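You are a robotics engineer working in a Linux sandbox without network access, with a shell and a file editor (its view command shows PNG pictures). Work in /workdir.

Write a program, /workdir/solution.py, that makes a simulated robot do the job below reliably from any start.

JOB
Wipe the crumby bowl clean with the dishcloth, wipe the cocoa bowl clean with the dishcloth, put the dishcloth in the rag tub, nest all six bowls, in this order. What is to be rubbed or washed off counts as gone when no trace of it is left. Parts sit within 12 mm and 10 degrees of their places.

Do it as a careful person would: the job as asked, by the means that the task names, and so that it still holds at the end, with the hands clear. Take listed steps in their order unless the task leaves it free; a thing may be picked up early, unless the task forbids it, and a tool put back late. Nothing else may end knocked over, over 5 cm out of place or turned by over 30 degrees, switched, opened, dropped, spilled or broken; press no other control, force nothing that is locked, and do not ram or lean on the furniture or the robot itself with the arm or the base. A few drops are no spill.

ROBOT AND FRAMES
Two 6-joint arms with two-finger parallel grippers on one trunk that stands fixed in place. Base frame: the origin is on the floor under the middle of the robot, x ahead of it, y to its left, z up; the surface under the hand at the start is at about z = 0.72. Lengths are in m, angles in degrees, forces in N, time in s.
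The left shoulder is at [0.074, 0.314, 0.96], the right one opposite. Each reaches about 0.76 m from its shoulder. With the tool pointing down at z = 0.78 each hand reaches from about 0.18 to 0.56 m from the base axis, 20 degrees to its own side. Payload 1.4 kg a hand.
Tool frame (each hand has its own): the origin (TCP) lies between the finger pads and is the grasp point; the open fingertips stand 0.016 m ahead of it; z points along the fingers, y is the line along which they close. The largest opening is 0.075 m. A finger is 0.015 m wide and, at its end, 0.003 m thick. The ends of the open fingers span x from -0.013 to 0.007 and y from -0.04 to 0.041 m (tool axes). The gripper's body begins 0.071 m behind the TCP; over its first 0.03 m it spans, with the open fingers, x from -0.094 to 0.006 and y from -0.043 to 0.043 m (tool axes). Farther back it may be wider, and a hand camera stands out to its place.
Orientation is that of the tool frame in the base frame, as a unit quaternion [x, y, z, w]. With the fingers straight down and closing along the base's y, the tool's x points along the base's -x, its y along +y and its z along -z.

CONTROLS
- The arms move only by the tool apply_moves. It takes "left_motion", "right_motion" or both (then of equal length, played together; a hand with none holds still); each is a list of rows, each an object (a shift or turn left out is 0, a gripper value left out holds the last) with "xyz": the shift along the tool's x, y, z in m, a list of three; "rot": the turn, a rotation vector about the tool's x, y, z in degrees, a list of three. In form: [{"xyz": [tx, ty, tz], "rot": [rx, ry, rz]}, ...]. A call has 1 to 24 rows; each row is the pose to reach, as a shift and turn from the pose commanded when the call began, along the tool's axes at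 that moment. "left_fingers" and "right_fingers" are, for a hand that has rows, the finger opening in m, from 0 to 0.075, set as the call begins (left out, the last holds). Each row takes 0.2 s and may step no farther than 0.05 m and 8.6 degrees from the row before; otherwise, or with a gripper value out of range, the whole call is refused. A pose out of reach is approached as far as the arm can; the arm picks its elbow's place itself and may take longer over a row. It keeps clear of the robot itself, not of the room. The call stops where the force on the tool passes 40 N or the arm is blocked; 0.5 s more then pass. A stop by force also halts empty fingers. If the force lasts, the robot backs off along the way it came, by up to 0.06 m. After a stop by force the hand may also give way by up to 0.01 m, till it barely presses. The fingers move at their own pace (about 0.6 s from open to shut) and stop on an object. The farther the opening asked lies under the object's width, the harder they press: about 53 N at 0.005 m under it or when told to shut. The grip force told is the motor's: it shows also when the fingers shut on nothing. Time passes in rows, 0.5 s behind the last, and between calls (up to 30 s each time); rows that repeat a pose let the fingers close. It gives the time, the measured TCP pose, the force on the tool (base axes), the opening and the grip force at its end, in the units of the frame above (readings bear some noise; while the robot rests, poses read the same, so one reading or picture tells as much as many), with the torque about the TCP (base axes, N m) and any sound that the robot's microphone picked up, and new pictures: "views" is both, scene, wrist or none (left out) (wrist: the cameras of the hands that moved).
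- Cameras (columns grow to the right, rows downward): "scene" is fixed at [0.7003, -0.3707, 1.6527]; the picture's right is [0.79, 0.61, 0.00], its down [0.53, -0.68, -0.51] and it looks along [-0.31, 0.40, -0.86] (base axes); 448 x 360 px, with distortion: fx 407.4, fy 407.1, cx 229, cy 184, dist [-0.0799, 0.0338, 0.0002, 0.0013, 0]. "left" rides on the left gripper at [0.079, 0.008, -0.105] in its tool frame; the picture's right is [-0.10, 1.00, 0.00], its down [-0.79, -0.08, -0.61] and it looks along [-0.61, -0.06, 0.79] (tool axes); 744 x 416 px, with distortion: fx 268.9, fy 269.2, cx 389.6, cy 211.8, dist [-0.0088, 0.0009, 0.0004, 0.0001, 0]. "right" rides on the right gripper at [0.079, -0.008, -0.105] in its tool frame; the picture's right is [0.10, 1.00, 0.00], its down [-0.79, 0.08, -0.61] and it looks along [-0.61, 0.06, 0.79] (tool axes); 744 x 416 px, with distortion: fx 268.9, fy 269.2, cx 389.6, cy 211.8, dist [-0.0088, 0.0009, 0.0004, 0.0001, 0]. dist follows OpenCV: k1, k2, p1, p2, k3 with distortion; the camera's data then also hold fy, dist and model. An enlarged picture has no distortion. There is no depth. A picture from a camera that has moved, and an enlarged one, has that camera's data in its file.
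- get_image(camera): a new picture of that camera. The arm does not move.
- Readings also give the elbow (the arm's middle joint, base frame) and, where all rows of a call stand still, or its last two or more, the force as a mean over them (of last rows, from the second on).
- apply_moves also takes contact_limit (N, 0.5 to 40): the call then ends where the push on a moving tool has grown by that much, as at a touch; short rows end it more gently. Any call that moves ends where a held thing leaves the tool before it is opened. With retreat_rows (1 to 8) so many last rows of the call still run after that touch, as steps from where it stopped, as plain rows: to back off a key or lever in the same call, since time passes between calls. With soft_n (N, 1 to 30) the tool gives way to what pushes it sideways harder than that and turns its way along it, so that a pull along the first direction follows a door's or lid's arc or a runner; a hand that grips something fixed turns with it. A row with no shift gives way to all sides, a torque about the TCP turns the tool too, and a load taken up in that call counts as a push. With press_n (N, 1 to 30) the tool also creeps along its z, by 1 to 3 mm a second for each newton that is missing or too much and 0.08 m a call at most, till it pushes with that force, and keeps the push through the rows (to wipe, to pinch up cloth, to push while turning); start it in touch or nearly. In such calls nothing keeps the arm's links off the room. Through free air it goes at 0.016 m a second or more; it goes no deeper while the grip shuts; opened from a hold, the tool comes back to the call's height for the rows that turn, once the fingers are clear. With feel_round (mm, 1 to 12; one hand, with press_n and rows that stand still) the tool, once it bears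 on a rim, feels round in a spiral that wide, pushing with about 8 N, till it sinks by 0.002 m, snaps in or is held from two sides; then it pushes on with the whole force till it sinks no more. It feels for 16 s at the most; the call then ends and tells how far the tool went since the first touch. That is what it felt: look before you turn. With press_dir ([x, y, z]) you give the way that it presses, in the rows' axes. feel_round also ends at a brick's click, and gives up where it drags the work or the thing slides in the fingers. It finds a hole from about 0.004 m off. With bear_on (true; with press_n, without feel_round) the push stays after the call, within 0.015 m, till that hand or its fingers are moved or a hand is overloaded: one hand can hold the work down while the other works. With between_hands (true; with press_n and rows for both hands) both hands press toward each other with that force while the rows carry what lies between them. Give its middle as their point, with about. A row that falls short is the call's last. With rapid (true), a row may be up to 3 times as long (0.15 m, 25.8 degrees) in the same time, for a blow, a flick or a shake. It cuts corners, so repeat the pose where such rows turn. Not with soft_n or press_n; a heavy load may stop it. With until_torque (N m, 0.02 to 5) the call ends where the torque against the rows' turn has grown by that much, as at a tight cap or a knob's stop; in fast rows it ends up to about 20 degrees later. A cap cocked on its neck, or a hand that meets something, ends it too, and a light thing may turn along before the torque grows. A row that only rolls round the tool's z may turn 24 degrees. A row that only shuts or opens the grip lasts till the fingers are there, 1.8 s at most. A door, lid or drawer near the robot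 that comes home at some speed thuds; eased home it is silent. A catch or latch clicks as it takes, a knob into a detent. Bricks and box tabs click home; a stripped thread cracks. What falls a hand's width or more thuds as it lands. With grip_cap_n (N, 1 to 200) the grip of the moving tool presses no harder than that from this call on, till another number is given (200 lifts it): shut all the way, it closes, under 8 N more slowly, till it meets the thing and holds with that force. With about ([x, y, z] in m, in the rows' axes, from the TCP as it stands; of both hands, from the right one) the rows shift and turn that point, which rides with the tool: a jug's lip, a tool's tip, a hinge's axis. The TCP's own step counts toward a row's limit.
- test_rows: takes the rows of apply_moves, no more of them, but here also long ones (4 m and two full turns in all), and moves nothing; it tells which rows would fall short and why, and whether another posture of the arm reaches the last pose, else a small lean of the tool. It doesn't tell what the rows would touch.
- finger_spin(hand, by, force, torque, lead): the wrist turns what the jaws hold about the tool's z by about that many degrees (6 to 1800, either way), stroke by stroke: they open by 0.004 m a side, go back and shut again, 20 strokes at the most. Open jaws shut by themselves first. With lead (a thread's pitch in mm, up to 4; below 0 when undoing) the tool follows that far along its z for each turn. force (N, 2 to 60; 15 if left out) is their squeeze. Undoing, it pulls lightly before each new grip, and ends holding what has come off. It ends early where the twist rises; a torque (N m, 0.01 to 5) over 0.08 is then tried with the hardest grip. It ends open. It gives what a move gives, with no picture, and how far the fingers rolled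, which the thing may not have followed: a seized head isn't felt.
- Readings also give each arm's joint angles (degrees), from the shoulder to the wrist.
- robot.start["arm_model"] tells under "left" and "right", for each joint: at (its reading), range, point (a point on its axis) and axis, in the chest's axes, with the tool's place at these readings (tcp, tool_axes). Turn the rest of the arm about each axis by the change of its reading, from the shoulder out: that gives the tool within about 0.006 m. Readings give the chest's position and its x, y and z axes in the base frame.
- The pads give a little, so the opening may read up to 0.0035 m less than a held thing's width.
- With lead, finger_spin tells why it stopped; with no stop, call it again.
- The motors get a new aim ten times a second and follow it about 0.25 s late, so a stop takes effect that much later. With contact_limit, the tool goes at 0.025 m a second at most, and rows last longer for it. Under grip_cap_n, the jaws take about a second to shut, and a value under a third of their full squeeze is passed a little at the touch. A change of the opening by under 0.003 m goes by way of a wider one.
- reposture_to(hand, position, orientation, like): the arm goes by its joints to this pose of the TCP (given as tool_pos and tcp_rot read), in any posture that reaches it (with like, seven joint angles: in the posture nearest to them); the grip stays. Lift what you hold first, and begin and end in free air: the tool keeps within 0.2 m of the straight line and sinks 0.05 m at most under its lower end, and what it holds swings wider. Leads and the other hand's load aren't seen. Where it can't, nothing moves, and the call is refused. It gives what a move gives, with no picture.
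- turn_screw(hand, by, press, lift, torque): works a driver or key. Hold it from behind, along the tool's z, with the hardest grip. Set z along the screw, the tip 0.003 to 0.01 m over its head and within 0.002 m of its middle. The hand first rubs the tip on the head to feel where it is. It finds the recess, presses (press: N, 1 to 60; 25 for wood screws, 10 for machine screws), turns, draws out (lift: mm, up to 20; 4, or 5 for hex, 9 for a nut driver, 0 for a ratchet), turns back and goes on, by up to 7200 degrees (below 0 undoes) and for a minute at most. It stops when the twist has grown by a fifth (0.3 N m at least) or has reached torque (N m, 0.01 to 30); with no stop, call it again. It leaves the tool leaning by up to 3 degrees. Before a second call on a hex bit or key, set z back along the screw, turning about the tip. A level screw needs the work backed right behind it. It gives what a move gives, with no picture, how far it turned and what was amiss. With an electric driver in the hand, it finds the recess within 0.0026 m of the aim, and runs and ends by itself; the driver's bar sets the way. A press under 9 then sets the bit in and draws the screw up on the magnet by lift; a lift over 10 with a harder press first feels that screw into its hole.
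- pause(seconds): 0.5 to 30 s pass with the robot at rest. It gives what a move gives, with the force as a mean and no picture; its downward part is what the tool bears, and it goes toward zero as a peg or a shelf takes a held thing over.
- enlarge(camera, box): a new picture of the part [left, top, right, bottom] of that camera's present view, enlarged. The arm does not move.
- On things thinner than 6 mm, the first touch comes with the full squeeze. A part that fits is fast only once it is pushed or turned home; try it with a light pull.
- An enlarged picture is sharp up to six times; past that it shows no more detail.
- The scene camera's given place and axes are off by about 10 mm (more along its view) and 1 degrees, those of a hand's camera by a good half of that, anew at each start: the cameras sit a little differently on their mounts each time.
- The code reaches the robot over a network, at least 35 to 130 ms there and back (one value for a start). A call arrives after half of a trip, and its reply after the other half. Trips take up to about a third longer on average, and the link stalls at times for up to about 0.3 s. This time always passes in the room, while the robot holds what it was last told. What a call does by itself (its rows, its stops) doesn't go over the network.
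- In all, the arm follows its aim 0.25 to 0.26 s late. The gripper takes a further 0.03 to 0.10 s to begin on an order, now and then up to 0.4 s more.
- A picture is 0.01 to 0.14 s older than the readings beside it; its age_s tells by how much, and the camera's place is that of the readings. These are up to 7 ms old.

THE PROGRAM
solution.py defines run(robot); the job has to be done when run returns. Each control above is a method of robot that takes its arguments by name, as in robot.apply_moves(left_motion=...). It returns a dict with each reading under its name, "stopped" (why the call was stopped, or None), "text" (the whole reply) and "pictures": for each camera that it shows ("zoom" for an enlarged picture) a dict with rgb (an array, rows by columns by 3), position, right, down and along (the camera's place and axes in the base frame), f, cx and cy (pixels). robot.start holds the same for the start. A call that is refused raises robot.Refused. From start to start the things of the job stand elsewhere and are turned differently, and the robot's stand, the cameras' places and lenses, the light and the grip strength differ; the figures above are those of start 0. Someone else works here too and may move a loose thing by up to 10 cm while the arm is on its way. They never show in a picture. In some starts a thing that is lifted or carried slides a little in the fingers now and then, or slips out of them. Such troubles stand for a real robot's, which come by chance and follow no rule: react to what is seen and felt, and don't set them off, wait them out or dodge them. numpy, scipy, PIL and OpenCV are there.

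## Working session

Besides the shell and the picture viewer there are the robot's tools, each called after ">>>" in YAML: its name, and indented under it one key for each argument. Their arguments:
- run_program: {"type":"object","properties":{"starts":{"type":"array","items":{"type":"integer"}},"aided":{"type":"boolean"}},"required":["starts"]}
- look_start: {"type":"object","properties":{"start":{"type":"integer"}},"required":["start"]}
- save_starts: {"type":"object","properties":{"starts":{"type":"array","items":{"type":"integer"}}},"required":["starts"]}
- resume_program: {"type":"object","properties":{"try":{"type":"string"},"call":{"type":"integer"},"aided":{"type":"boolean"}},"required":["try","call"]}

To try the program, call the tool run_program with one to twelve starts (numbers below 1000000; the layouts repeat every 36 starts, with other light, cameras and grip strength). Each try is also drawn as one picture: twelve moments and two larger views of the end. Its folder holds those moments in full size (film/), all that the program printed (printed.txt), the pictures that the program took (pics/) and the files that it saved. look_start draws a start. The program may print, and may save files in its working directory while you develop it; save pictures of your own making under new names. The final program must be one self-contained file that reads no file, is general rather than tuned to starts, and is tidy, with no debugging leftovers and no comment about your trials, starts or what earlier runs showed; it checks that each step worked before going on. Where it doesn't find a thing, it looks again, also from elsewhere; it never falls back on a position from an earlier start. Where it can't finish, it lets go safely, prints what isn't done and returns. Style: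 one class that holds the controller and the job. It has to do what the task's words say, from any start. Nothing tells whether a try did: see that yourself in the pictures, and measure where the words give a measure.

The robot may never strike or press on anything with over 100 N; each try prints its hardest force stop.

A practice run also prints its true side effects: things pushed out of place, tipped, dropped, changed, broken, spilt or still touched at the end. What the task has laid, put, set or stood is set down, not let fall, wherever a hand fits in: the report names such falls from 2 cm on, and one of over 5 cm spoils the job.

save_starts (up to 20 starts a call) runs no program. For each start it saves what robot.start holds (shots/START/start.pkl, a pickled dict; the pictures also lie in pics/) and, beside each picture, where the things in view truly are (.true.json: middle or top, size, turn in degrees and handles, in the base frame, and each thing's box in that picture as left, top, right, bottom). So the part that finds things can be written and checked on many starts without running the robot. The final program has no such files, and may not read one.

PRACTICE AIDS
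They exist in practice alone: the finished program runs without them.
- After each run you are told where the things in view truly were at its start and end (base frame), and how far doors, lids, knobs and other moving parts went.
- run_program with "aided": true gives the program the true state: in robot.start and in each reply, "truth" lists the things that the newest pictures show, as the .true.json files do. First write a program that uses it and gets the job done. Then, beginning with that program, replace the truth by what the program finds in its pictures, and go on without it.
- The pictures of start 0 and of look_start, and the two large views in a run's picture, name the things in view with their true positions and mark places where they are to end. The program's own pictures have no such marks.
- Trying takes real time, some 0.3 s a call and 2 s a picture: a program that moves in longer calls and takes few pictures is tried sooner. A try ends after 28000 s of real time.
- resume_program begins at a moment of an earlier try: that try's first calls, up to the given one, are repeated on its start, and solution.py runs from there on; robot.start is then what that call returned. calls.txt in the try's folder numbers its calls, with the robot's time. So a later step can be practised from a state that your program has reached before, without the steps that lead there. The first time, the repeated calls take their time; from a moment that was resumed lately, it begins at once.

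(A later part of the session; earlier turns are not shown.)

```bash
cd /workdir && cat src/2_vis.py
```

```text
# ---------------------------------------------------------------- pictures

def make_view(picture):
    """A picture with its camera, its edges (double-angle form, length 0 to 1) and its sharp slopes."""
    view = SimpleNamespace(
        rgb=picture["rgb"], eye=np.array(picture["position"], float),
        axes=np.array([picture["right"], picture["down"], picture["along"]], float),
        f=np.array([picture["f"], picture.get("fy", picture["f"])]),
        centre=np.array([picture["cx"], picture["cy"]]),
        dist=np.array(picture.get("dist", np.zeros(5)), float))
    view.pivot = view.eye
    view.clear = np.zeros(view.rgb.shape[:2], np.uint8)
    view.clear[2:-2, 2:-2] = 1
    grey = np.log(view.rgb.astype(np.float32).mean(axis=2) + 15)
    fine = cv2.GaussianBlur(grey, (0, 0), 0.8) - cv2.GaussianBlur(grey, (0, 0), 3.0)
    gx, gy = cv2.Scharr(fine, -1, 1, 0) / 32, cv2.Scharr(fine, -1, 0, 1) / 32
    power = gx * gx + gy * gy
    local = cv2.GaussianBlur(power, (0, 0), 3.0)
    floor = max(0.006, 2.2 * float(np.sqrt(np.percentile(power, 30))))
    view.edges = np.dstack([gx * gx - gy * gy, 2 * gx * gy]) / (power + 0.6 * local + floor ** 2)[..., None]
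    colour = np.log(view.rgb.astype(np.float32) + 12)
    shades = np.dstack([colour.mean(axis=2), 2.5 * (colour[..., 2] - colour[..., 0])])
    sharp = cv2.GaussianBlur(shades, (0, 0), 0.8) - cv2.GaussianBlur(shades, (0, 0), 2.2)
    view.slopes = np.dstack([cv2.Scharr(sharp, -1, 1, 0), cv2.Scharr(sharp, -1, 0, 1)]) / 32
    return view


def project(view, points):
    local = (points - view.eye) @ view.axes.T
    depth = np.maximum(local[..., 2], 1e-3)
    x, y = np.clip(local[..., 0] / depth, -2, 2), np.clip(local[..., 1] / depth, -2, 2)
    k1, k2, p1, p2, _ = view.dist
    r2 = x * x + y * y
    gain = 1 + r2 * (k1 + r2 * k2)
    return view.centre + view.f * np.stack([x * gain + 2 * p1 * x * y + p2 * (r2 + 2 * x * x),
                                            y * gain + 2 * p2 * x * y + p1 * (r2 + 2 * y * y)], -1)


def rays(view, pixels):
    matrix = np.array([[view.f[0], 0, view.centre[0]], [0, view.f[1], view.centre[1]], [0, 0, 1]])
    flat = cv2.undistortPoints(np.asarray(pixels, float).reshape(-1, 1, 2), matrix, view.dist)[:, 0]
    return unit(np.column_stack([flat, np.ones(len(flat))]) @ view.axes)


def sample(image, pixels):
    grid = pixels.reshape(-1, pixels.shape[-2], 2).astype(np.float32)
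    parts = [cv2.remap(image, grid[i:i + 30000], None, cv2.INTER_LINEAR) for i in range(0, len(grid), 30000)]
    return np.concatenate(parts).reshape(pixels.shape[:-1] + image.shape[2:])


def on_plane(view, pixels, height):
    direction = rays(view, pixels)
    return view.eye + direction * ((height - view.eye[2]) / np.minimum(direction[:, 2], -0.05))[:, None]


def hide(view, points, margin=0):
    """Takes the outline of these points out of the part of the picture that is searched."""
    hull = cv2.convexHull(project(view, points).astype(np.int32))
    cv2.fillConvexPoly(view.clear, hull, 0)
    if margin:
        cv2.polylines(view.clear, [hull], True, 0, 2 * margin)


def hide_gripper(view, pose, opening):
    half = opening / 2
    finger = np.array([[0.008, half - 0.002, 0.017], [0.008, half + 0.006, 0.017], [-0.015, half - 0.002, 0.016],
                       [-0.004, half + 0.030, -0.045], [-0.004, half + 0.034, -0.066],
                       [-0.06, half - 0.002, -0.06], [-0.06, half + 0.032, -0.066]])
    body = np.array([[x, y, -0.06] for x in (-0.006, -0.2) for y in (-0.06, 0.06)])
    for part in (finger, finger * [1, -1, 1], body):
        hide(view, pose[0] + part @ pose[1].T)


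def find_tip(grey, near):
    """Pixel of the dark fingertip that points up near the expected pixel."""
    u, v = np.round(near).astype(int)
    patch = cv2.GaussianBlur(grey[v - 35:v + 55, u - 55:u + 55], (0, 0), 0.8)
    dark, light = np.percentile(patch[55:], 12), np.percentile(patch[:45], 60)
    mask = (patch < dark + 0.42 * (light - dark)).astype(np.uint8)
    labels = cv2.connectedComponents(cv2.morphologyEx(mask, cv2.MORPH_OPEN, np.ones((3, 3))))[1]
    bottom = labels[-1][labels[-1] > 0]
    if not len(bottom):
        return None
    rows, columns = np.nonzero(labels == np.bincount(bottom).argmax())
    top = rows <= rows.min() + 2
    if rows.min() == 0 or np.ptp(columns[top]) > 10:
        return None
    return np.array([u - 55 + columns[top].mean(), v - 35 + rows.min()])


def outline(view, points):
    """Pixels of closed curves and their outward normals in the picture."""
    pixels = project(view, points)
    along = unit(np.roll(pixels, -1, -2) - np.roll(pixels, 1, -2))
    return pixels, np.stack([-along[..., 1], along[..., 0]], -1)


def agreement(edges, pixels, normals):
    field = sample(edges, pixels)
    nx, ny = normals[..., 0], normals[..., 1]
    return field[..., 0] * (nx * nx - ny * ny) + 2 * field[..., 1] * nx * ny


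def tilted(points, tilt, pivot):
    """Points of a level world in the frame of the readings, which is tilted about pivot."""
    return (points - pivot) @ turn([tilt[0], tilt[1], 0.0]) + pivot


def rim_points(rims, count):
    """Middle lines of rims, which are rows of offset (x, y, z) and radius."""
    return rims[:, None, :3] + (rims[:, None, 3:] - BEAD) * ring(count)


def lone_rim(name):
    return np.array([[0.0, 0.0, 0.0, RADIUS[name]]])


def rim_frame(view, points):
    """Pixels, normals and pixels to the millimetre along rims, each as one flat list."""
    pixels, normals = outline(view, points)
    across = unit(np.cross(np.roll(points, -1, -2) - np.roll(points, 1, -2), points - view.eye))
    scale = np.abs(((project(view, points + 0.001 * across) - pixels) * normals).sum(-1)).clip(0.5, 10)
    return pixels.reshape(-1, 1, 2), normals.reshape(-1, 1, 2), scale.reshape(-1, 1)


def band_match(view, pixels, normals, scale):
    """How much each place across a line, in quarter millimetres, looks like the middle of a rim.

    A rim is a light band with a sharp outer edge. Three points along the line give one row.
    """
    places = pixels + (np.arange(-64, 65) / 4 * scale)[..., None] * normals
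    seen = (sample(view.clear, places) > 0).reshape(-1, 3, 129).all(axis=1)
    slopes = sample(view.slopes, places)
    slopes = slopes[..., :2] * normals[..., :1] + slopes[..., 2:] * normals[..., 1:]
    slopes = (slopes.reshape(-1, 3, 129, 2).mean(axis=1) * seen[..., None]).astype(np.float32)
    power = (slopes ** 2).sum(axis=-1)
    norm = power + 6 * cv2.blur(power, (49, 3)) + 0.004 ** 2
    light, blue = slopes[..., 0] / np.sqrt(norm), slopes[..., 1] / np.sqrt(norm)
    match = (np.roll(power / norm + 0.35 * blue, -8, 1) - 0.3 * np.roll(cv2.blur(light, (5, 1)), -7, 1)
             + 0.4 * np.roll(cv2.blur(light, (13, 1)), 7, 1))
    usual = (match * seen).sum(axis=1, keepdims=True) / (seen.sum(axis=1, keepdims=True) + 1)
    return np.where(np.roll(seen, -8, 1), match - usual, 0).astype(np.float32), seen[:, 56:73].all(axis=1)


def refine(view, shape, start, prior, spread, reach):
    """Fits the five values from which shape makes rims, by trials that narrow down from within reach of start."""
    state, chance = np.array(start, float), np.random.default_rng(0)
    for span in (1000 * reach, 2.0):
        pixels, normals, scale = rim_frame(view, shape(state))
        match, seen = band_match(view, pixels, normals, scale)
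        effect = np.hstack([((project(view, shape(state + 1e-4 * axis)).reshape(-1, 1, 2) - pixels) * normals).sum(2)
                            for axis in np.eye(5)]) / (1e-4 * scale)
        effect = effect[1::3]
        firmness = effect[seen].T @ effect[seen] / max(seen.sum(), 1) + np.diag((0.5 * span / spread) ** 2)
        stride = np.linalg.cholesky(np.linalg.inv(firmness)).T
        best, width = np.zeros((1, 5)), span / 4
        for blur, keep in ((0.25 * span, 30), (0.15 * span, 12), (0.1 * span, 6)):
            steps = chance.normal(size=(len(best), 2400 // len(best), 5)) @ stride
            trials = np.vstack([best, (best[:, None] + width * steps).reshape(-1, 5)])
            columns = np.rint(4 * trials @ effect.T).clip(-52, 52).astype(np.int32) + 64
            soft = cv2.GaussianBlur(match, (0, 0), 2.8 * blur, sigmaY=0.01)
            merit = soft.take(columns + 129 * np.arange(len(soft), dtype=np.int32)).mean(axis=1)
            order = np.argsort(0.003 * (((state + trials - prior) / spread) ** 2).sum(axis=1) - merit)
            best, fitness, width = trials[order[:keep]], merit[order[0]], 0.35 * blur
        state = state + best[0]
    pixels, normals, scale = (part[1::3] for part in rim_frame(view, shape(state)))
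    band = pixels + (np.linspace(-2.6, 2.6, 9) * scale)[..., None] * normals
    strength = np.linalg.norm(sample(view.edges, band), axis=-1)
    aligned = (agreement(view.edges, band, normals) / (strength + 1e-6)).clip(0) ** 8
    support = np.clip((strength * (1.3 * aligned - 0.3)).mean(axis=1) / 0.25, -1, 1) @ seen
    score = (0.5 * support + 0.8 * len(seen) * fitness) / max(seen.sum(), 0.3 * len(seen))
    return SimpleNamespace(state=state, rim=shape(state)[0, ::3], seen=seen.mean(), score=score)


def fit_rims(view, rims, start, prior, spread, pivot, reach):
    """Fits the centre and tilt of a set of rims.

    The tilt is about pivot (the hand's own error), or without one about the centre.
    """
    circles = rim_points(rims, 300 if len(rims) < 3 else 150)
    fit = refine(view, lambda values: tilted(values[:3] + circles, values[3:], values[:3] if pivot is None else pivot),
                 start, prior, spread, reach)
    fit.centre, fit.tilt = fit.state[:3], fit.state[3:]
    fit.score -= 0.02 * (((fit.state - prior) / spread)[2:] ** 2).sum()
    return fit


def softened(view, pixels):
    return cv2.GaussianBlur(view.edges * view.clear[..., None], (0, 0), max(0.8, pixels))


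def rough_match(view, edges, rims):
    """How well each set of rims, given as points, lies on edges."""
    pixels, normals = outline(view, rims)
    seen = sample(view.clear, pixels) > 0
    return ((agreement(edges, pixels, normals) * seen).sum(axis=(-1, -2))
            / np.maximum(seen.sum(axis=(-1, -2)), 0.55 * rims.shape[-2] * rims.shape[-3]))


def peaks(scores, count):
    """Indices of the highest local peaks of a table of scores."""
    places = np.argwhere(scores >= cv2.dilate(scores, np.ones((3, 3))))
    return sorted(map(tuple, places), key=lambda at: -scores[at])[:count]


def find_rims(view, rims, near, span, doubt=(0.007, 0.05), tilt=(0.0, 0.0), loose=False, count=5):
    """Fits, best first, of a set of rims within span of a guessed centre.

    doubt is that of the height and of the tilt; loose rims may be tilted by themselves.
    """
    distance, radius = np.linalg.norm(near - view.eye), rims[0, 3]
    step = float(np.clip(distance * 0.016, 0.0025, 0.0055))
    axis = np.arange(-int(span / step), int(span / step) + 1) * step
    flat = near + np.stack(np.meshgrid(axis, axis, [0.0], indexing="ij"), -1)[:, :, 0]
    scale_doubt = (doubt[0] + doubt[1] * apart(near, view.pivot)) / max(view.eye[2] - near[2], 0.05)
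    layers = int(np.clip(round(1.5 * scale_doubt * radius / step), 0, 3))
    depths = np.arange(-layers, layers + 1)[:, None] * step / radius
    centres = flat[:, :, None] + depths * (flat - view.eye)[:, :, None]
    edges, circles = softened(view, 0.55 * step * view.f[0] / distance), rim_points(rims, 36 if len(rims) < 3 else 20)
    scores = np.full(centres.shape[:3], -1.0, np.float32)
    framed = (np.abs(project(view, flat) - view.centre) < 1.15 * view.centre).all(axis=-1) | (span < 0.05)
    for index in np.flatnonzero(framed.any(axis=1)):
        row = centres[index, framed[index]][..., None, None, :]
        scores[index, framed[index]] = rough_match(view, edges, tilted(row + circles, tilt, row if loose else view.pivot))
    spread = np.array([0.2, 0.2, doubt[0], doubt[1], doubt[1]])
    fits = [fit_rims(view, rims, np.r_[centres[at][scores[at].argmax()], tilt], np.r_[flat[at], tilt], spread,
                     None if loose else view.pivot, 0.009) for at in peaks(scores.max(axis=2), count)]
    return sorted(fits, key=lambda fit: -fit.score)


def find_held(view, pose, name, grasp, looseness):
    """Fits the grasp, as held_bowl takes it, of a rim that runs between the fingers."""
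    circle = rim_points(lone_rim(name), 300)

    def shape(values, stride=1):
        centre, axes = held_bowl(name, values)
        return pose[0] + (centre + circle[:, ::stride] @ axes.T) @ pose[1].T

    spread = np.array([0.002, 0.0007, 0.006, 0.1, 0.1]) * [1, 1, looseness, looseness, looseness]
    angles = np.linspace(-2, 2, 1 + 2 * int(8 * looseness)) * spread[3]
    guesses = grasp + np.array([[[[0, 0, slide, flare, pitch] for slide in np.linspace(-2, 2, 7) * spread[2]]
                                 for pitch in angles] for flare in angles])
    rims = np.array([shape(guess, 10) for guess in guesses.reshape(-1, 5)])
    scores = rough_match(view, softened(view, 2.5), rims).reshape(guesses.shape[:3]).astype(np.float32)
    return max((refine(view, shape, guesses[at][scores[at].argmax()], grasp, spread, 0.006)
                for at in peaks(scores.max(axis=2), 3)), key=lambda fit: fit.score)


def whiteness(view, fit):
    """How light the duller parts inside a rim are against the picture: over 1 for the tub, under it for steel."""
    grey = view.rgb.astype(np.float32).mean(axis=2)
    middle = fit.rim.mean(axis=0)
    pixels = np.array([project(view, middle + (fit.rim - middle) * share) for share in (0.55, 0.65, 0.75, 0.85)])
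    seen = sample(view.clear, pixels) > 0
    return np.percentile(sample(grey, pixels)[seen], 20) / np.median(grey) if seen.any() else 1.0


def find_vessels(view, names):
    """The vessels that a wide view shows, as fits by name; a floor inside a rim is not taken for one."""
    fits = []
    for name in names:
        for fit in find_rims(view, lone_rim(name), level(view.eye + 0.15 * view.axes[2]) + UP * rim_height(name), 0.32):
            if fit.score > 0.45 and fit.seen > 0.45:
                light = whiteness(view, fit)
                fit.score -= np.clip(1.5 * (1 - light if name == TUB else light - 1), 0, 0.3)
                fit.name, fit.outline = name, project(view, fit.rim).astype(np.float32)
                fits += [fit] * bool(fit.score > 0.45)
    kept = []
    for fit in sorted(fits, key=lambda fit: -fit.score):
        if all(np.linalg.norm(fit.outline - other.outline, axis=1).mean() > 0.2 * np.ptp(fit.outline, axis=0).mean()
               for other in kept):
            kept.append(fit)
    found = {}
    for fit in kept:
        middle = tuple(map(float, fit.outline.mean(0)))
        if not any(cv2.pointPolygonTest(other.outline, middle, False) > 0
                   and cv2.contourArea(other.outline) > cv2.contourArea(fit.outline) for other in kept):
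            found.setdefault(fit.name, fit)
    return found


def cloth_mask(view):
    """Pixels as red as the cloth, clean or soiled; crumbs, card and floor are yellower."""
    colour = np.log(cv2.GaussianBlur(view.rgb, (0, 0), 1.0).astype(np.float32) + 6)
    red, yellow = colour[..., 0] - colour[..., 1], colour[..., 1] - colour[..., 2]
    red, yellow = red - np.median(red), yellow - np.median(yellow)
    mask = ((red - 0.7 * np.maximum(yellow, 0) > 0.2) & (colour[..., 0] > 3.5)).astype(np.uint8)
    mask = cv2.morphologyEx(mask, cv2.MORPH_OPEN, np.ones((3, 3)))
    return cv2.morphologyEx(mask, cv2.MORPH_CLOSE, cv2.getStructuringElement(cv2.MORPH_ELLIPSE, (13, 13)))


def find_cloth(view, height=TABLE + 0.008):
    """The largest cloth-coloured patch, laid out on the plane at this height, or None."""
    patches = []
    for contour in cv2.findContours(cloth_mask(view), cv2.RETR_EXTERNAL, cv2.CHAIN_APPROX_NONE)[0]:
        if cv2.contourArea(contour) < 200:
            continue
        pixels = contour[:, 0].astype(float)
        edge = on_plane(view, pixels, height)
        flat = (edge[:, :2] * 1000).astype(np.float32)
        moments = cv2.moments(flat)
        centre = np.array([moments["m10"], moments["m01"], 0.0]) / max(moments["m00"], 1.0) / 1000
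        if 1500 < moments["m00"] < 45000 and apart(centre, view.eye) < 1.4 * (view.eye[2] - height):
            whole = sample(cv2.erode(view.clear, np.ones((5, 5))), pixels[None]).mean()
            patches.append(SimpleNamespace(centre=centre, edge=edge, area=moments["m00"] * 1e-6, whole=whole,
                                           yaw=np.radians(cv2.minAreaRect(flat)[2])))
    return max(patches, key=lambda patch: patch.area, default=None)


def find_traces(view, name, fit):
    """Specks on a bowl's floor as offsets from its middle, and the share of the floor in sight."""
    scale, reach = 0.0004, RADIUS[name] * FLOOR_SHARE
    axis = np.arange(-reach - 0.008, reach + 0.008, scale)
    offsets = np.stack(np.meshgrid(axis, axis, [0.0]), -1)[:, :, 0]
    floor = fit.centre - UP * (HEIGHT[name] - BEAD - SHEET)
    pixels = project(view, tilted(floor + offsets, fit.tilt, view.pivot))
    inside = np.linalg.norm(offsets, axis=-1) < reach
    usable = inside & (cv2.erode(sample(view.clear, pixels), np.ones((9, 9))) > 0)
    colour = np.log(cv2.GaussianBlur(sample(view.rgb.astype(np.float32), pixels), (0, 0), 1.3) + 10)
    strokes = [np.ones((1, 19)), np.ones((19, 1)), np.eye(15), np.eye(15)[::-1]]
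    marked = np.zeros_like(usable)
    for channel, least in ((colour.mean(axis=2), 0.035), (colour[..., 2] - colour[..., 0], 0.035)):
        depth = np.min([cv2.morphologyEx(channel, cv2.MORPH_BLACKHAT, stroke.astype(np.uint8))
                        for stroke in strokes], axis=0)
        marked |= depth > max(least, 3 * np.percentile(depth[inside], 80))
    marked = cv2.morphologyEx((marked & usable).astype(np.uint8), cv2.MORPH_OPEN, np.ones((2, 2))) > 0
    return offsets[marked], usable.sum() / inside.sum()
```

```bash
cd /workdir && sed -n 1,480p src/3_job.py
```

```text
# ---------------------------------------------------------------- controller and job

class BowlJob:
    """Drives the two arms, keeps a map of the things on the table and does the steps in order."""

    STEPS = ("wipe the crumby bowl", "wipe the cocoa bowl", "put the dishcloth in the rag tub", "nest the bowls")
    LOOKOUTS = (  # x, y to the hand's own side, z, yaw towards that side, lean
        (0.25, 0.27, 0.98, 0, -8), (0.44, 0.25, 0.98, 0, 8), (0.58, 0.24, 1.0, 85, 28), (0.32, 0.28, 0.98, 80, 2),
        (0.26, 0.08, 0.97, 0, 0), (0.42, 0.06, 0.96, 0, 14), (0.56, 0.12, 1.0, 70, 28), (0.30, 0.30, 0.93, 0, -12))

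    def __init__(self, robot):
        self.robot = robot
        self.reading = robot.start
        self.lead = {hand: np.zeros(6) for hand in SHOULDER}  # joint commands less joint readings
        self.lag = {hand: JOINT_LAG.copy() for hand in SHOULDER}  # the lead that makes each joint slide
        self.mount = {}  # each hand camera's place in its tool frame
        self.holding = dict.fromkeys(SHOULDER)
        self.grasp = None  # how the held bowl sits in the fingers, as held_bowl takes it
        self.place = {}
        self.table_corners = []
        self.side_limits = [-0.40, 0.40]
        self.nest = {CRUMBY: np.zeros(3)}  # nested bowls, each with its rim's offset from the outermost
        self.wiper = None
        self.steps_done = 0

    def run(self):
        try:
            self.survey(VESSELS + (CLOTH,))
            self.wiper = min(SHOULDER, key=lambda hand: sum(apart(SHOULDER[hand], self.known(name))
                                                            for name in (CLOTH, TUB, CRUMBY, COCOA)))
            for name in (CRUMBY, COCOA):
                self.bring_within_reach(name)
            for name in (CRUMBY, COCOA):
                self.wipe(name)
                self.steps_done += 1
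            self.stow_cloth()
            self.steps_done += 1
            self.nest_bowls()
            self.steps_done += 1
        except (RuntimeError, self.robot.Refused) as trouble:
            print(f"Stopped: {trouble}.")
        self.clear_hands()
        left = self.STEPS[self.steps_done:]
        print("Not done: " + "; ".join(left) + "." if left else "All steps are done and checked.")

    def clear_hands(self):
        """Sets down whatever is still held and parks both arms."""
        for hand in sorted(SHOULDER, key=lambda hand: self.holding[hand] is None):
            try:
                if self.holds(hand):
                    self.put_aside(hand)
                self.park(hand)
            except (RuntimeError, self.robot.Refused) as trouble:
                print(f"The {hand} hand is not parked: {trouble}.")

    # ------------------------------------------------------------ moving

    def pose(self, hand):
        return (np.array(self.reading[f"{hand}_tool_pos"]),
                Rotation.from_quat(self.reading[f"{hand}_tcp_rot"]).as_matrix())

    def opening(self, hand):
        return self.reading[f"{hand}_gripper_width"]

    def holds(self, hand):
        if self.opening(hand) < 0.0012:
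            self.holding[hand] = None
        return self.holding[hand] is not None

    def send(self, hand, origin, poses, **options):
        """One call with these poses as rows from origin; true if it ran to its end."""
        rows = [{"xyz": (origin[1].T @ (position - origin[0])).tolist(),
                 "rot": np.degrees(turn_vector(origin[1].T @ rotation)).tolist()} for position, rotation in poses]
        self.reading = self.robot.apply_moves(**{f"{hand}_motion": rows}, **options)
        return not self.reading["stopped"] and not any("out of reach" in key for key in self.reading)

    def move(self, hand, path, fingers=None, touching=False):
        """Follows a path, leading each joint by its friction; true if it got to the end.

        If the path may end in a touch, what the command then lies beyond the hand is kept in mind.
        """
        angles, lag = posture(hand, self.pose(hand)).angles, self.lag[hand]
        command = pose_of(hand, angles + self.lead[hand])
        rows, senses = [command], []
        for pose in path:
            previous, angles = angles, posture(hand, pose).angles
            sense = np.clip((angles - previous) / 0.002, -1, 1)
            aim = np.clip(angles + lag * sense, JOINT_LOW + 0.02, JOINT_HIGH - 0.02)
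            added = line(rows[-1], pose_of(hand, aim), 0.049, 0.147)
            rows += added
            senses += [sense] * len(added)
        rows = rows[1:]
        options = {} if fingers is None else {f"{hand}_fingers": fingers}
        size = int(np.ceil(len(rows) / np.ceil(len(rows) / 20)))
        for first in range(0, len(rows), size):
            part, sense = rows[first:first + size], senses[first:first + size][-1]
            before = posture(hand, self.pose(hand)).angles
            if not self.send(hand, command, part, **options):
                self.lead[hand] = np.zeros(6)
                return False
            angles, command = posture(hand, self.pose(hand)).angles, part[-1]
            lead = posture(hand, command).angles - angles
            if not touching:
                sliding = (np.abs(sense) == 1) & (np.abs(angles - before) > 0.006)
                reversing = sliding & (self.lead[hand] * sense < -0.9 * lag) & (self.holding[hand] not in BOWLS)
                lag += 0.15 * reversing * np.clip(lead * sense - lag, -JOINT_LAG, JOINT_LAG)
                lead = np.where(sliding, lag * sense, np.clip(lead, -lag, lag))
            self.lead[hand] = lead
        return True

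    def go(self, hand, pose, step=0.04, **options):
        return self.move(hand, line(self.pose(hand), pose, step), **options)

    def grip(self, hand, opening):
        pose = self.pose(hand)
        self.send(hand, pose, [pose] * 2, **{f"{hand}_fingers": opening})

    def press(self, hand, force, path, **options):
        """Follows a level path while pushing straight down."""
        origin = self.pose(hand)
        arrived = self.send(hand, origin, path, press_n=force, press_dir=(-origin[1][2]).tolist(), **options)
        pose = self.pose(hand)
        self.lead[hand] = posture(hand, shifted(pose, -0.011 * UP)).angles - posture(hand, pose).angles
        return arrived

    def clearance(self, hand, pose, opening, ignore=(), inside=None):
        """Least gap between the hand and what is known round it; inside names a vessel it may enter."""
        points, radii = hand_balls(hand, pose, opening)
        x, y, z = points.T
        gaps = [z - TABLE + 0.01, y - self.side_limits[0], self.side_limits[1] - y,
                np.maximum(x - PLATFORM_FRONT, np.maximum(z - PLATFORM_TOP, PLATFORM_BOTTOM - z))]
        for name, place in self.place.items():
            if name in ignore or name == CLOTH or name in self.holding.values():
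                continue
            out, above = np.hypot(x - place[0], y - place[1]) - RADIUS[name], z - TABLE - HEIGHT[name]
            if name == inside:
                flare = FLARE.get(name, 0.15)
                gaps.append(np.where(above > 0, np.hypot(out, above),
                                     np.abs(out * np.cos(flare) - above * np.sin(flare))) - BEAD)
            else:
                gaps.append(np.maximum(out, above))
        others, sizes = hand_balls(OTHER[hand], self.parked(OTHER[hand]), 0.03)
        gaps.append((np.linalg.norm(points[:, None] - others[-12:], axis=2) - sizes[-12:]).min(1) - 0.03)
        return float((np.min(gaps, axis=0) - radii).min())

    def strain(self, hand, poses, opening, **around):
        """How awkward the worst of these poses is: about 1 is tight, 10 and more cannot be done."""
        free = min(freedom(hand, pose) for pose in poses)
        if free < 1.5:
            return 11.5 - free
        gap = min(self.clearance(hand, pose, opening, **around) for pose in poses)
        if gap < 0.002:
            return 10.0 + (0.002 - gap) * 200
        return 2 * max(0.0, 1 - free / 18) ** 2 + 2 * max(0.0, 1 - gap / 0.03) ** 2

    def travel(self, hand, goal, fingers=None):
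        """Takes the hand, empty or with the cloth, to a pose by a way that is clear."""
        if not np.allclose(self.pose(OTHER[hand])[0], self.parked(OTHER[hand])[0], atol=0.03):
            self.park(OTHER[hand])
        for _ in range(3):
            if self.move(hand, self.route(hand, goal, fingers), fingers):
                return
            if "held thing" not in str(self.reading["stopped"]):
                self.go(hand, backed(self.pose(hand), 0.02))
        raise RuntimeError(f"the {hand} hand cannot get where it has to go")

    def route(self, hand, goal, fingers):
        start = self.pose(hand)
        opening = max(self.opening(hand), fingers or 0.0)
        lowest = 0.87 if self.holding[hand] == CLOTH else 0.845
        middle = SHOULDER[hand] + [0.29, -0.2 * SHOULDER[hand][1], -0.02], pointing_down(0, 0.1)
        routes = []
        for rank, (height, via) in enumerate([(lowest, []), (0.89, []), (0.93, []), (lowest, [middle]),
                                              (0.92, [middle])]):
            ends = [shifted(pose, UP * max(0.0, height - pose[0][2])) for pose in (start, goal)]
            stations = [start] + [ends[0]] * int(height - start[0][2] > 0.008) + via
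            stations += [ends[1]] * int(height - goal[0][2] > 0.008) + [goal]
            path = [pose for a, b in zip(stations, stations[1:]) for pose in sweep(hand, a, b)]
            cost = self.strain(hand, path[1:-1] or path, opening) + 0.15 * rank
            routes.append((cost, rank, path))
            if cost < 2.2:
                break
        return min(routes)[2]

    @staticmethod
    def parked(hand):
        return SHOULDER[hand] + [0.16, 0.0, 0.02], pointing_down()

    def park(self, hand):
        goal = self.parked(hand)
        for _ in range(3):
            if np.allclose(self.pose(hand)[0], goal[0], atol=0.02) or self.move(hand, self.route(hand, goal, None)):
                return
        raise RuntimeError(f"the {hand} hand cannot get out of the way")

    # ------------------------------------------------------------ looking

    def snapshot(self, hand):
        return self.robot.get_image(camera=hand)["pictures"][hand], self.pose(hand), self.opening(hand)

    def calibrate(self, hand, shots):
        """Finds the camera's true place on the hand from where the open fingertips show."""
        picture, pose, opening = shots[-1]
        view = make_view(picture)
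        tips = np.array([[0.005, side * (opening / 2 + 0.0015), FINGERTIP] for side in (-1, 1)])
        greys = np.array([shot[0]["rgb"].mean(axis=2) for shot in shots], np.float32)
        stated, mounts = pose[1].T @ (view.eye - pose[0]), []
        for grey in (greys.mean(axis=0), greys.max(axis=0), *greys):
            pixels = [find_tip(grey, near) for near in project(view, pose[0] + tips @ pose[1].T)]
            if all(pixel is not None for pixel in pixels):
                planes = [np.eye(3) - np.outer(ray, ray) for ray in rays(view, pixels) @ pose[1]]
                mount = np.linalg.solve(sum(planes), sum(plane @ tip for plane, tip in zip(planes, tips)))
                if np.linalg.norm(planes[0] @ (tips[0] - mount)) < 0.0015 and np.abs(mount - stated).max() < 0.025:
                    mounts.append(mount)
        self.mount[hand] = np.median(mounts, axis=0) if mounts else stated

    def view_of(self, hand, shot):
        picture, pose, opening = shot
        view = make_view(picture)
        view.eye, view.pivot = pose[0] + pose[1] @ self.mount[hand], pose[0]
        hide_gripper(view, pose, opening)
        if self.holding[hand] == CLOTH:
            view.clear[cv2.dilate(cloth_mask(view), np.ones((7, 7))) > 0] = 0
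        return view

    def look(self, hand):
        return self.view_of(hand, self.snapshot(hand))

    def survey(self, wanted):
        """Looks over the table from one lookout after another till the wanted things are well seen."""
        sightings = []
        for first in range(0, len(self.LOOKOUTS), 2):
            for hand in sorted(SHOULDER, key=lambda hand: abs(self.pose(hand)[0][1])):
                if self.holding[hand] in BOWLS or self.holding[OTHER[hand]] in BOWLS:
                    continue
                shots, side = [], np.sign(SHOULDER[hand][1])
                for x, y, z, yaw, lean in self.LOOKOUTS[first:first + 2]:
                    self.travel(hand, (np.array([x, side * y, z]), pointing_down(*np.radians([side * yaw, lean]))))
                    shots.append(self.snapshot(hand))
                if hand not in self.mount:
                    self.calibrate(hand, [(self.robot.start["pictures"][hand],)] + shots)
                for shot in shots:
                    sightings += self.things_in(self.view_of(hand, shot), hand)
            found = {}
            for worth, name, place in sorted(sightings, key=lambda sighting: -sighting[0]):
                if name not in found and all(apart(place, there) > 0.6 * (RADIUS[name] + RADIUS[other])
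                                             for other, (_, there) in found.items() if CLOTH not in (name, other)):
                    found[name] = worth, place
            if all(name in found and found[name][0] > 0.5 for name in wanted):
                break
        for name, (_, place) in found.items():
            self.note(name, place)
        if not self.table_corners:
            self.table_corners = [place[:2] + 0.35 * RADIUS[name] * way[:2]
                                  for name, place in self.place.items() for way in ring(8)]
        return all(name in found for name in wanted)

    def things_in(self, view, hand):
        """Sightings as (worth, name, place); what is seen from straight above is worth most."""
        names = [name for name in VESSELS if not self.nested(name)]
        things = [(fit.score * min(1.0, 0.3 + fit.seen), name, fit.centre)
                  for name, fit in find_vessels(view, names).items()]
        cloth = None if CLOTH in self.holding.values() else find_cloth(view)
        if cloth:
            things.append((min(1.0, cloth.area / 0.006) * (0.3 + 0.6 * cloth.whole), CLOTH, cloth.centre))
        return [(worth - 0.2 * apart(place, view.eye) / (view.eye[2] - TABLE), name, place)
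                for worth, name, place in things]

    def note(self, name, place):
        self.place[name] = level(place)
        self.side_limits = [min(self.side_limits[0], place[1] - RADIUS[name] - 0.06),
                            max(self.side_limits[1], min(place[1] + RADIUS[name] + 0.04, self.side_limits[1] + 0.3))]

    def known(self, name):
        if name not in self.place:
            self.search(name)
        return self.place[name]

    def search(self, name):
        if not self.survey([name]):
            raise RuntimeError(f"the {name} is not to be found")

    def nested(self, name):
        return name != CRUMBY and name in self.nest

    def sight(self, view, name, spans=(0.03, 0.13)):
        """The named vessel, standing level at or near its known place, or None."""
        for span in spans:
            for fit in find_rims(view, lone_rim(name), self.place[name] + UP * rim_height(name), span):
                on_another = any(apart(fit.centre, self.place[other]) < 0.75 * max(RADIUS[other], RADIUS[name])
                                 for other in VESSELS if other != name and other in self.place
                                 and not self.nested(other))
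                if (fit.score > 0.48 and fit.seen > 0.4 and not on_another
                        and (name == TUB or whiteness(view, fit) < 1.25)):
                    self.note(name, fit.centre)
                    return fit
        return None

    def nest_rims(self):
        return np.array([[*offset, RADIUS[name]] for name, offset in self.nest.items()])

    def sight_nest(self, view):
        """All rims of the nest as one thing, at or near its known place, or None."""
        for span in (0.03, 0.13):
            fit = find_rims(view, self.nest_rims(), self.place[CRUMBY] + UP * rim_height(CRUMBY), span)[0]
            if fit.score > 0.45 and fit.seen > 0.25:
                for name in self.nest:
                    self.note(name, fit.centre)
                return fit
        return None

    def outlook(self, hand, point, distance=0.24):
        """The handiest pose from which the hand's camera sees a point from above, clear of the fingers."""
        now, poses = self.pose(hand), []
        outward = unit(level(point - SHOULDER[hand]))
        for yaw in np.radians(np.arange(-120, 121, 20)):
            for lean in np.radians((-15, 0, 12, 24, 36)):
                rotation = pointing_down(np.arctan2(outward[1], outward[0]) + yaw, lean, outward)
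                sight_line = rotation @ unit(np.array([-0.33, 0.0, 0.94]))
                pose = point - distance * sight_line - rotation @ self.mount[hand], rotation
                cost = (self.strain(hand, [pose], self.opening(hand)) + 6 * (1 + sight_line[2])
                        + 0.4 * np.linalg.norm(turn_vector(now[1].T @ rotation)) + 100 * max(0, 0.84 - pose[0][2]))
                poses.append((cost, len(poses), pose))
        return min(poses)[2]

    # ------------------------------------------------------------ the cloth

    def hover_and_sight(self, hand, name, plan):
        """Goes to the pose that plan gives for the vessel's place till the vessel is seen there."""
        for attempt in range(6):
            expected, pose = self.known(name), plan()
            if pose is None:
                return None
            self.travel(hand, pose)
            fit = self.sight(self.look(hand), name)
            if fit is None and attempt % 2 == 0:
                self.travel(hand, self.outlook(hand, expected + UP * rim_height(name), 0.3))
                self.sight(self.look(hand), name) or self.search(name)
            elif fit is None:
                self.search(name)
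            elif apart(fit.centre, expected) < 0.03:
                return fit
        raise RuntimeError(f"the {name} cannot be seen from above")

    def pinch_rotation(self, hand, place, yaw, within):
        """The best way to stand on the cloth, with the fingers closing along one of its sides."""
        outward, options = unit(level(place - SHOULDER[hand])), []
        for quarter in range(4):
            for skew in np.radians((0, -15, 15, -30, 30)):
                for lean in np.radians((0, 8, 16, 24, 34)):
                    rotation = pointing_down(yaw + skew + quarter * np.pi / 2, lean, outward)
                    poses = [(place + UP * (TABLE + lift), rotation) for lift in (0.02, 0.09, 0.14)]
                    cost = (self.strain(hand, poses, 0.06 if within is None else 0.04, inside=within)
                            + 2 * abs(skew) + lean * (3 + 6 * abs(rotation[:, 1] @ outward))
                            + 0.2 * abs(posture(hand, poses[0]).angles[5]))
                    options.append((cost, len(options), rotation))
        cost, _, rotation = min(options)
        if cost > 15:
            raise RuntimeError("the dishcloth is out of reach")
        return rotation

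    def pick_cloth(self, hand):
        """Pinches the cloth up by its middle."""
        self.holding[hand] = None
        for _ in range(6):
            self.travel(hand, self.outlook(hand, self.known(CLOTH) + UP * TABLE, 0.27), 0.06)
            cloth = find_cloth(self.look(hand))
            if cloth is None:
                self.search(CLOTH)
                continue
            moved = apart(cloth.centre, self.place[CLOTH])
            self.note(CLOTH, cloth.centre)
            if moved > 0.04 and cloth.whole < 0.97:
                continue
            within = next((name for name in VESSELS if name in self.place
                           and apart(cloth.centre, self.place[name]) < RADIUS[name] - 0.01), None)
            rotation = self.pinch_rotation(hand, cloth.centre, cloth.yaw, within)
            self.travel(hand, (cloth.centre + UP * (TABLE + 0.10), rotation), 0.06 if within is None else 0.04)
            cloth = find_cloth(self.look(hand))
            if cloth is None or apart(cloth.centre, self.place[CLOTH]) > 0.03:
                self.note(CLOTH, self.place[CLOTH] if cloth is None else cloth.centre)
                continue
            spot = (cloth.centre + self.place[CLOTH]) / 2
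            self.go(hand, (spot + UP * (TABLE + 0.032), rotation), 0.02)
            self.press(hand, 6, [self.pose(hand)] * 12)
            self.press(hand, 4, [self.pose(hand)] * 2, **{f"{hand}_fingers": 0.0})
            self.holding[hand] = CLOTH
            self.go(hand, (spot + UP * (TABLE + 0.15), rotation))
            if self.holds(hand):
                return
        raise RuntimeError("the dishcloth cannot be picked up")

    def keep_cloth(self, hand):
        """True if the cloth was still in the hand; else it is taken up again from where it fell."""
        if self.holds(hand):
            return True
        self.pick_cloth(hand)
        return False

    def cloth_moved(self, hand):
        if self.holding[hand] == CLOTH:
            self.place[CLOTH] = level(self.pose(hand)[0])

    def wipe_pose(self, hand, name, stance, offset, lift):
        """Fingertips at offset from the bowl's middle; a leaning hand swings more than it shifts."""
        yaw, lean = stance
        outward = unit(level(self.place[name] - SHOULDER[hand]))
        rotation = pointing_down(yaw, lean + min(9.0 * lean, 3.0) * (offset @ outward), outward)
        return self.place[name] + offset + UP * (TABLE + 0.005 + lift) - FINGERTIP * rotation[:, 2], rotation

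    def wipe_stance(self, hand, name):
        """Yaw and lean with which the hand gets all over the bowl's floor, or None."""
        outward = unit(level(self.place[name] - SHOULDER[hand]))
        offsets = [turn(UP * angle) @ outward * self.stroke_radius(name) for angle in np.arange(4) * np.pi / 2]
        now, options = self.pose(hand)[1], []
        for yaw in np.arctan2(outward[1], outward[0]) + np.radians(np.arange(-105, 106, 15)):
            for lean in np.radians((0, 7, 14, 20)):
                poses = [self.wipe_pose(hand, name, (yaw, lean), offset, 0.0) for offset in offsets]
                poses.append(self.wipe_pose(hand, name, (yaw, lean), np.zeros(3), 0.11))
                cost = self.strain(hand, poses, 0.005, inside=name)
                if cost < 10:
                    cost += 4 * lean + 0.3 * np.linalg.norm(turn_vector(now.T @ poses[-1][1]))
                    options.append((cost, (yaw, lean)))
        return min(options)[1] if options else None

    @staticmethod
    def stroke_radius(name):
        return RADIUS[name] * FLOOR_SHARE - 0.021

    def wipe(self, name):
        """Rubs the bowl's floor in circles till a close look shows no trace."""
        hand, stances, traces, rounds = self.wiper, [], np.zeros((0, 3)), 0

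        def hover():
            stances.append(self.wipe_stance(hand, name))
            return stances[-1] and self.wipe_pose(hand, name, stances[-1], np.zeros(3), 0.11)

        for _ in range(9):
            self.keep_cloth(hand)
            if self.hover_and_sight(hand, name, hover) is None:
                self.put_aside(hand)
                self.bring_within_reach(name)
                continue
            if not self.holds(hand) or not self.rub(hand, name, stances[-1], traces):
                continue
            traces = self.traces_in(hand, name)
            rounds += 1
            if not len(traces):
                return
            if rounds == 4:
                break
        print(f"The {name} may still show traces.")

    def rub(self, hand, name, stance, traces):
        """One round of wiping from the hover; false if it was not done."""
        middle = np.zeros(3)
        self.go(hand, self.wipe_pose(hand, name, stance, middle, 0.062))
        expected = self.place[name]
        fit = self.sight(self.look(hand), name)
        if fit is None or apart(fit.centre, expected) > 0.02 or not self.holds(hand):
            self.go(hand, self.wipe_pose(hand, name, stance, middle, 0.11))
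            return False
        self.go(hand, self.wipe_pose(hand, name, stance, middle, 0.008), 0.02)
        radius = self.stroke_radius(name)
        bias = np.clip(traces.mean(axis=0) * 0.25, -0.008, 0.008) if len(traces) else middle
        done = self.press(hand, 5, [self.pose(hand)] * 4)
        for sense in (1, -1)[:WIPE_CALLS]:
            if done and self.holds(hand):
                lift = self.pose(hand)[0][2] - self.wipe_pose(hand, name, stance, middle, 0.0)[0][2]
                path = [self.wipe_pose(hand, name, stance, min(1.0, row / 4, (24 - row) / 5)
                                       * (bias + radius * heading(sense * row * 0.7)), lift) for row in range(1, 25)]
                done = self.press(hand, 5, path)
        self.cloth_moved(hand)
        self.go(hand, self.wipe_pose(hand, name, stance, middle, 0.11))
        return done

    def traces_in(self, hand, name):
        """Where a close look finds specks on the bowl's floor, from beside the cloth."""
        for attempt in range(4):
            if attempt < 2:
```

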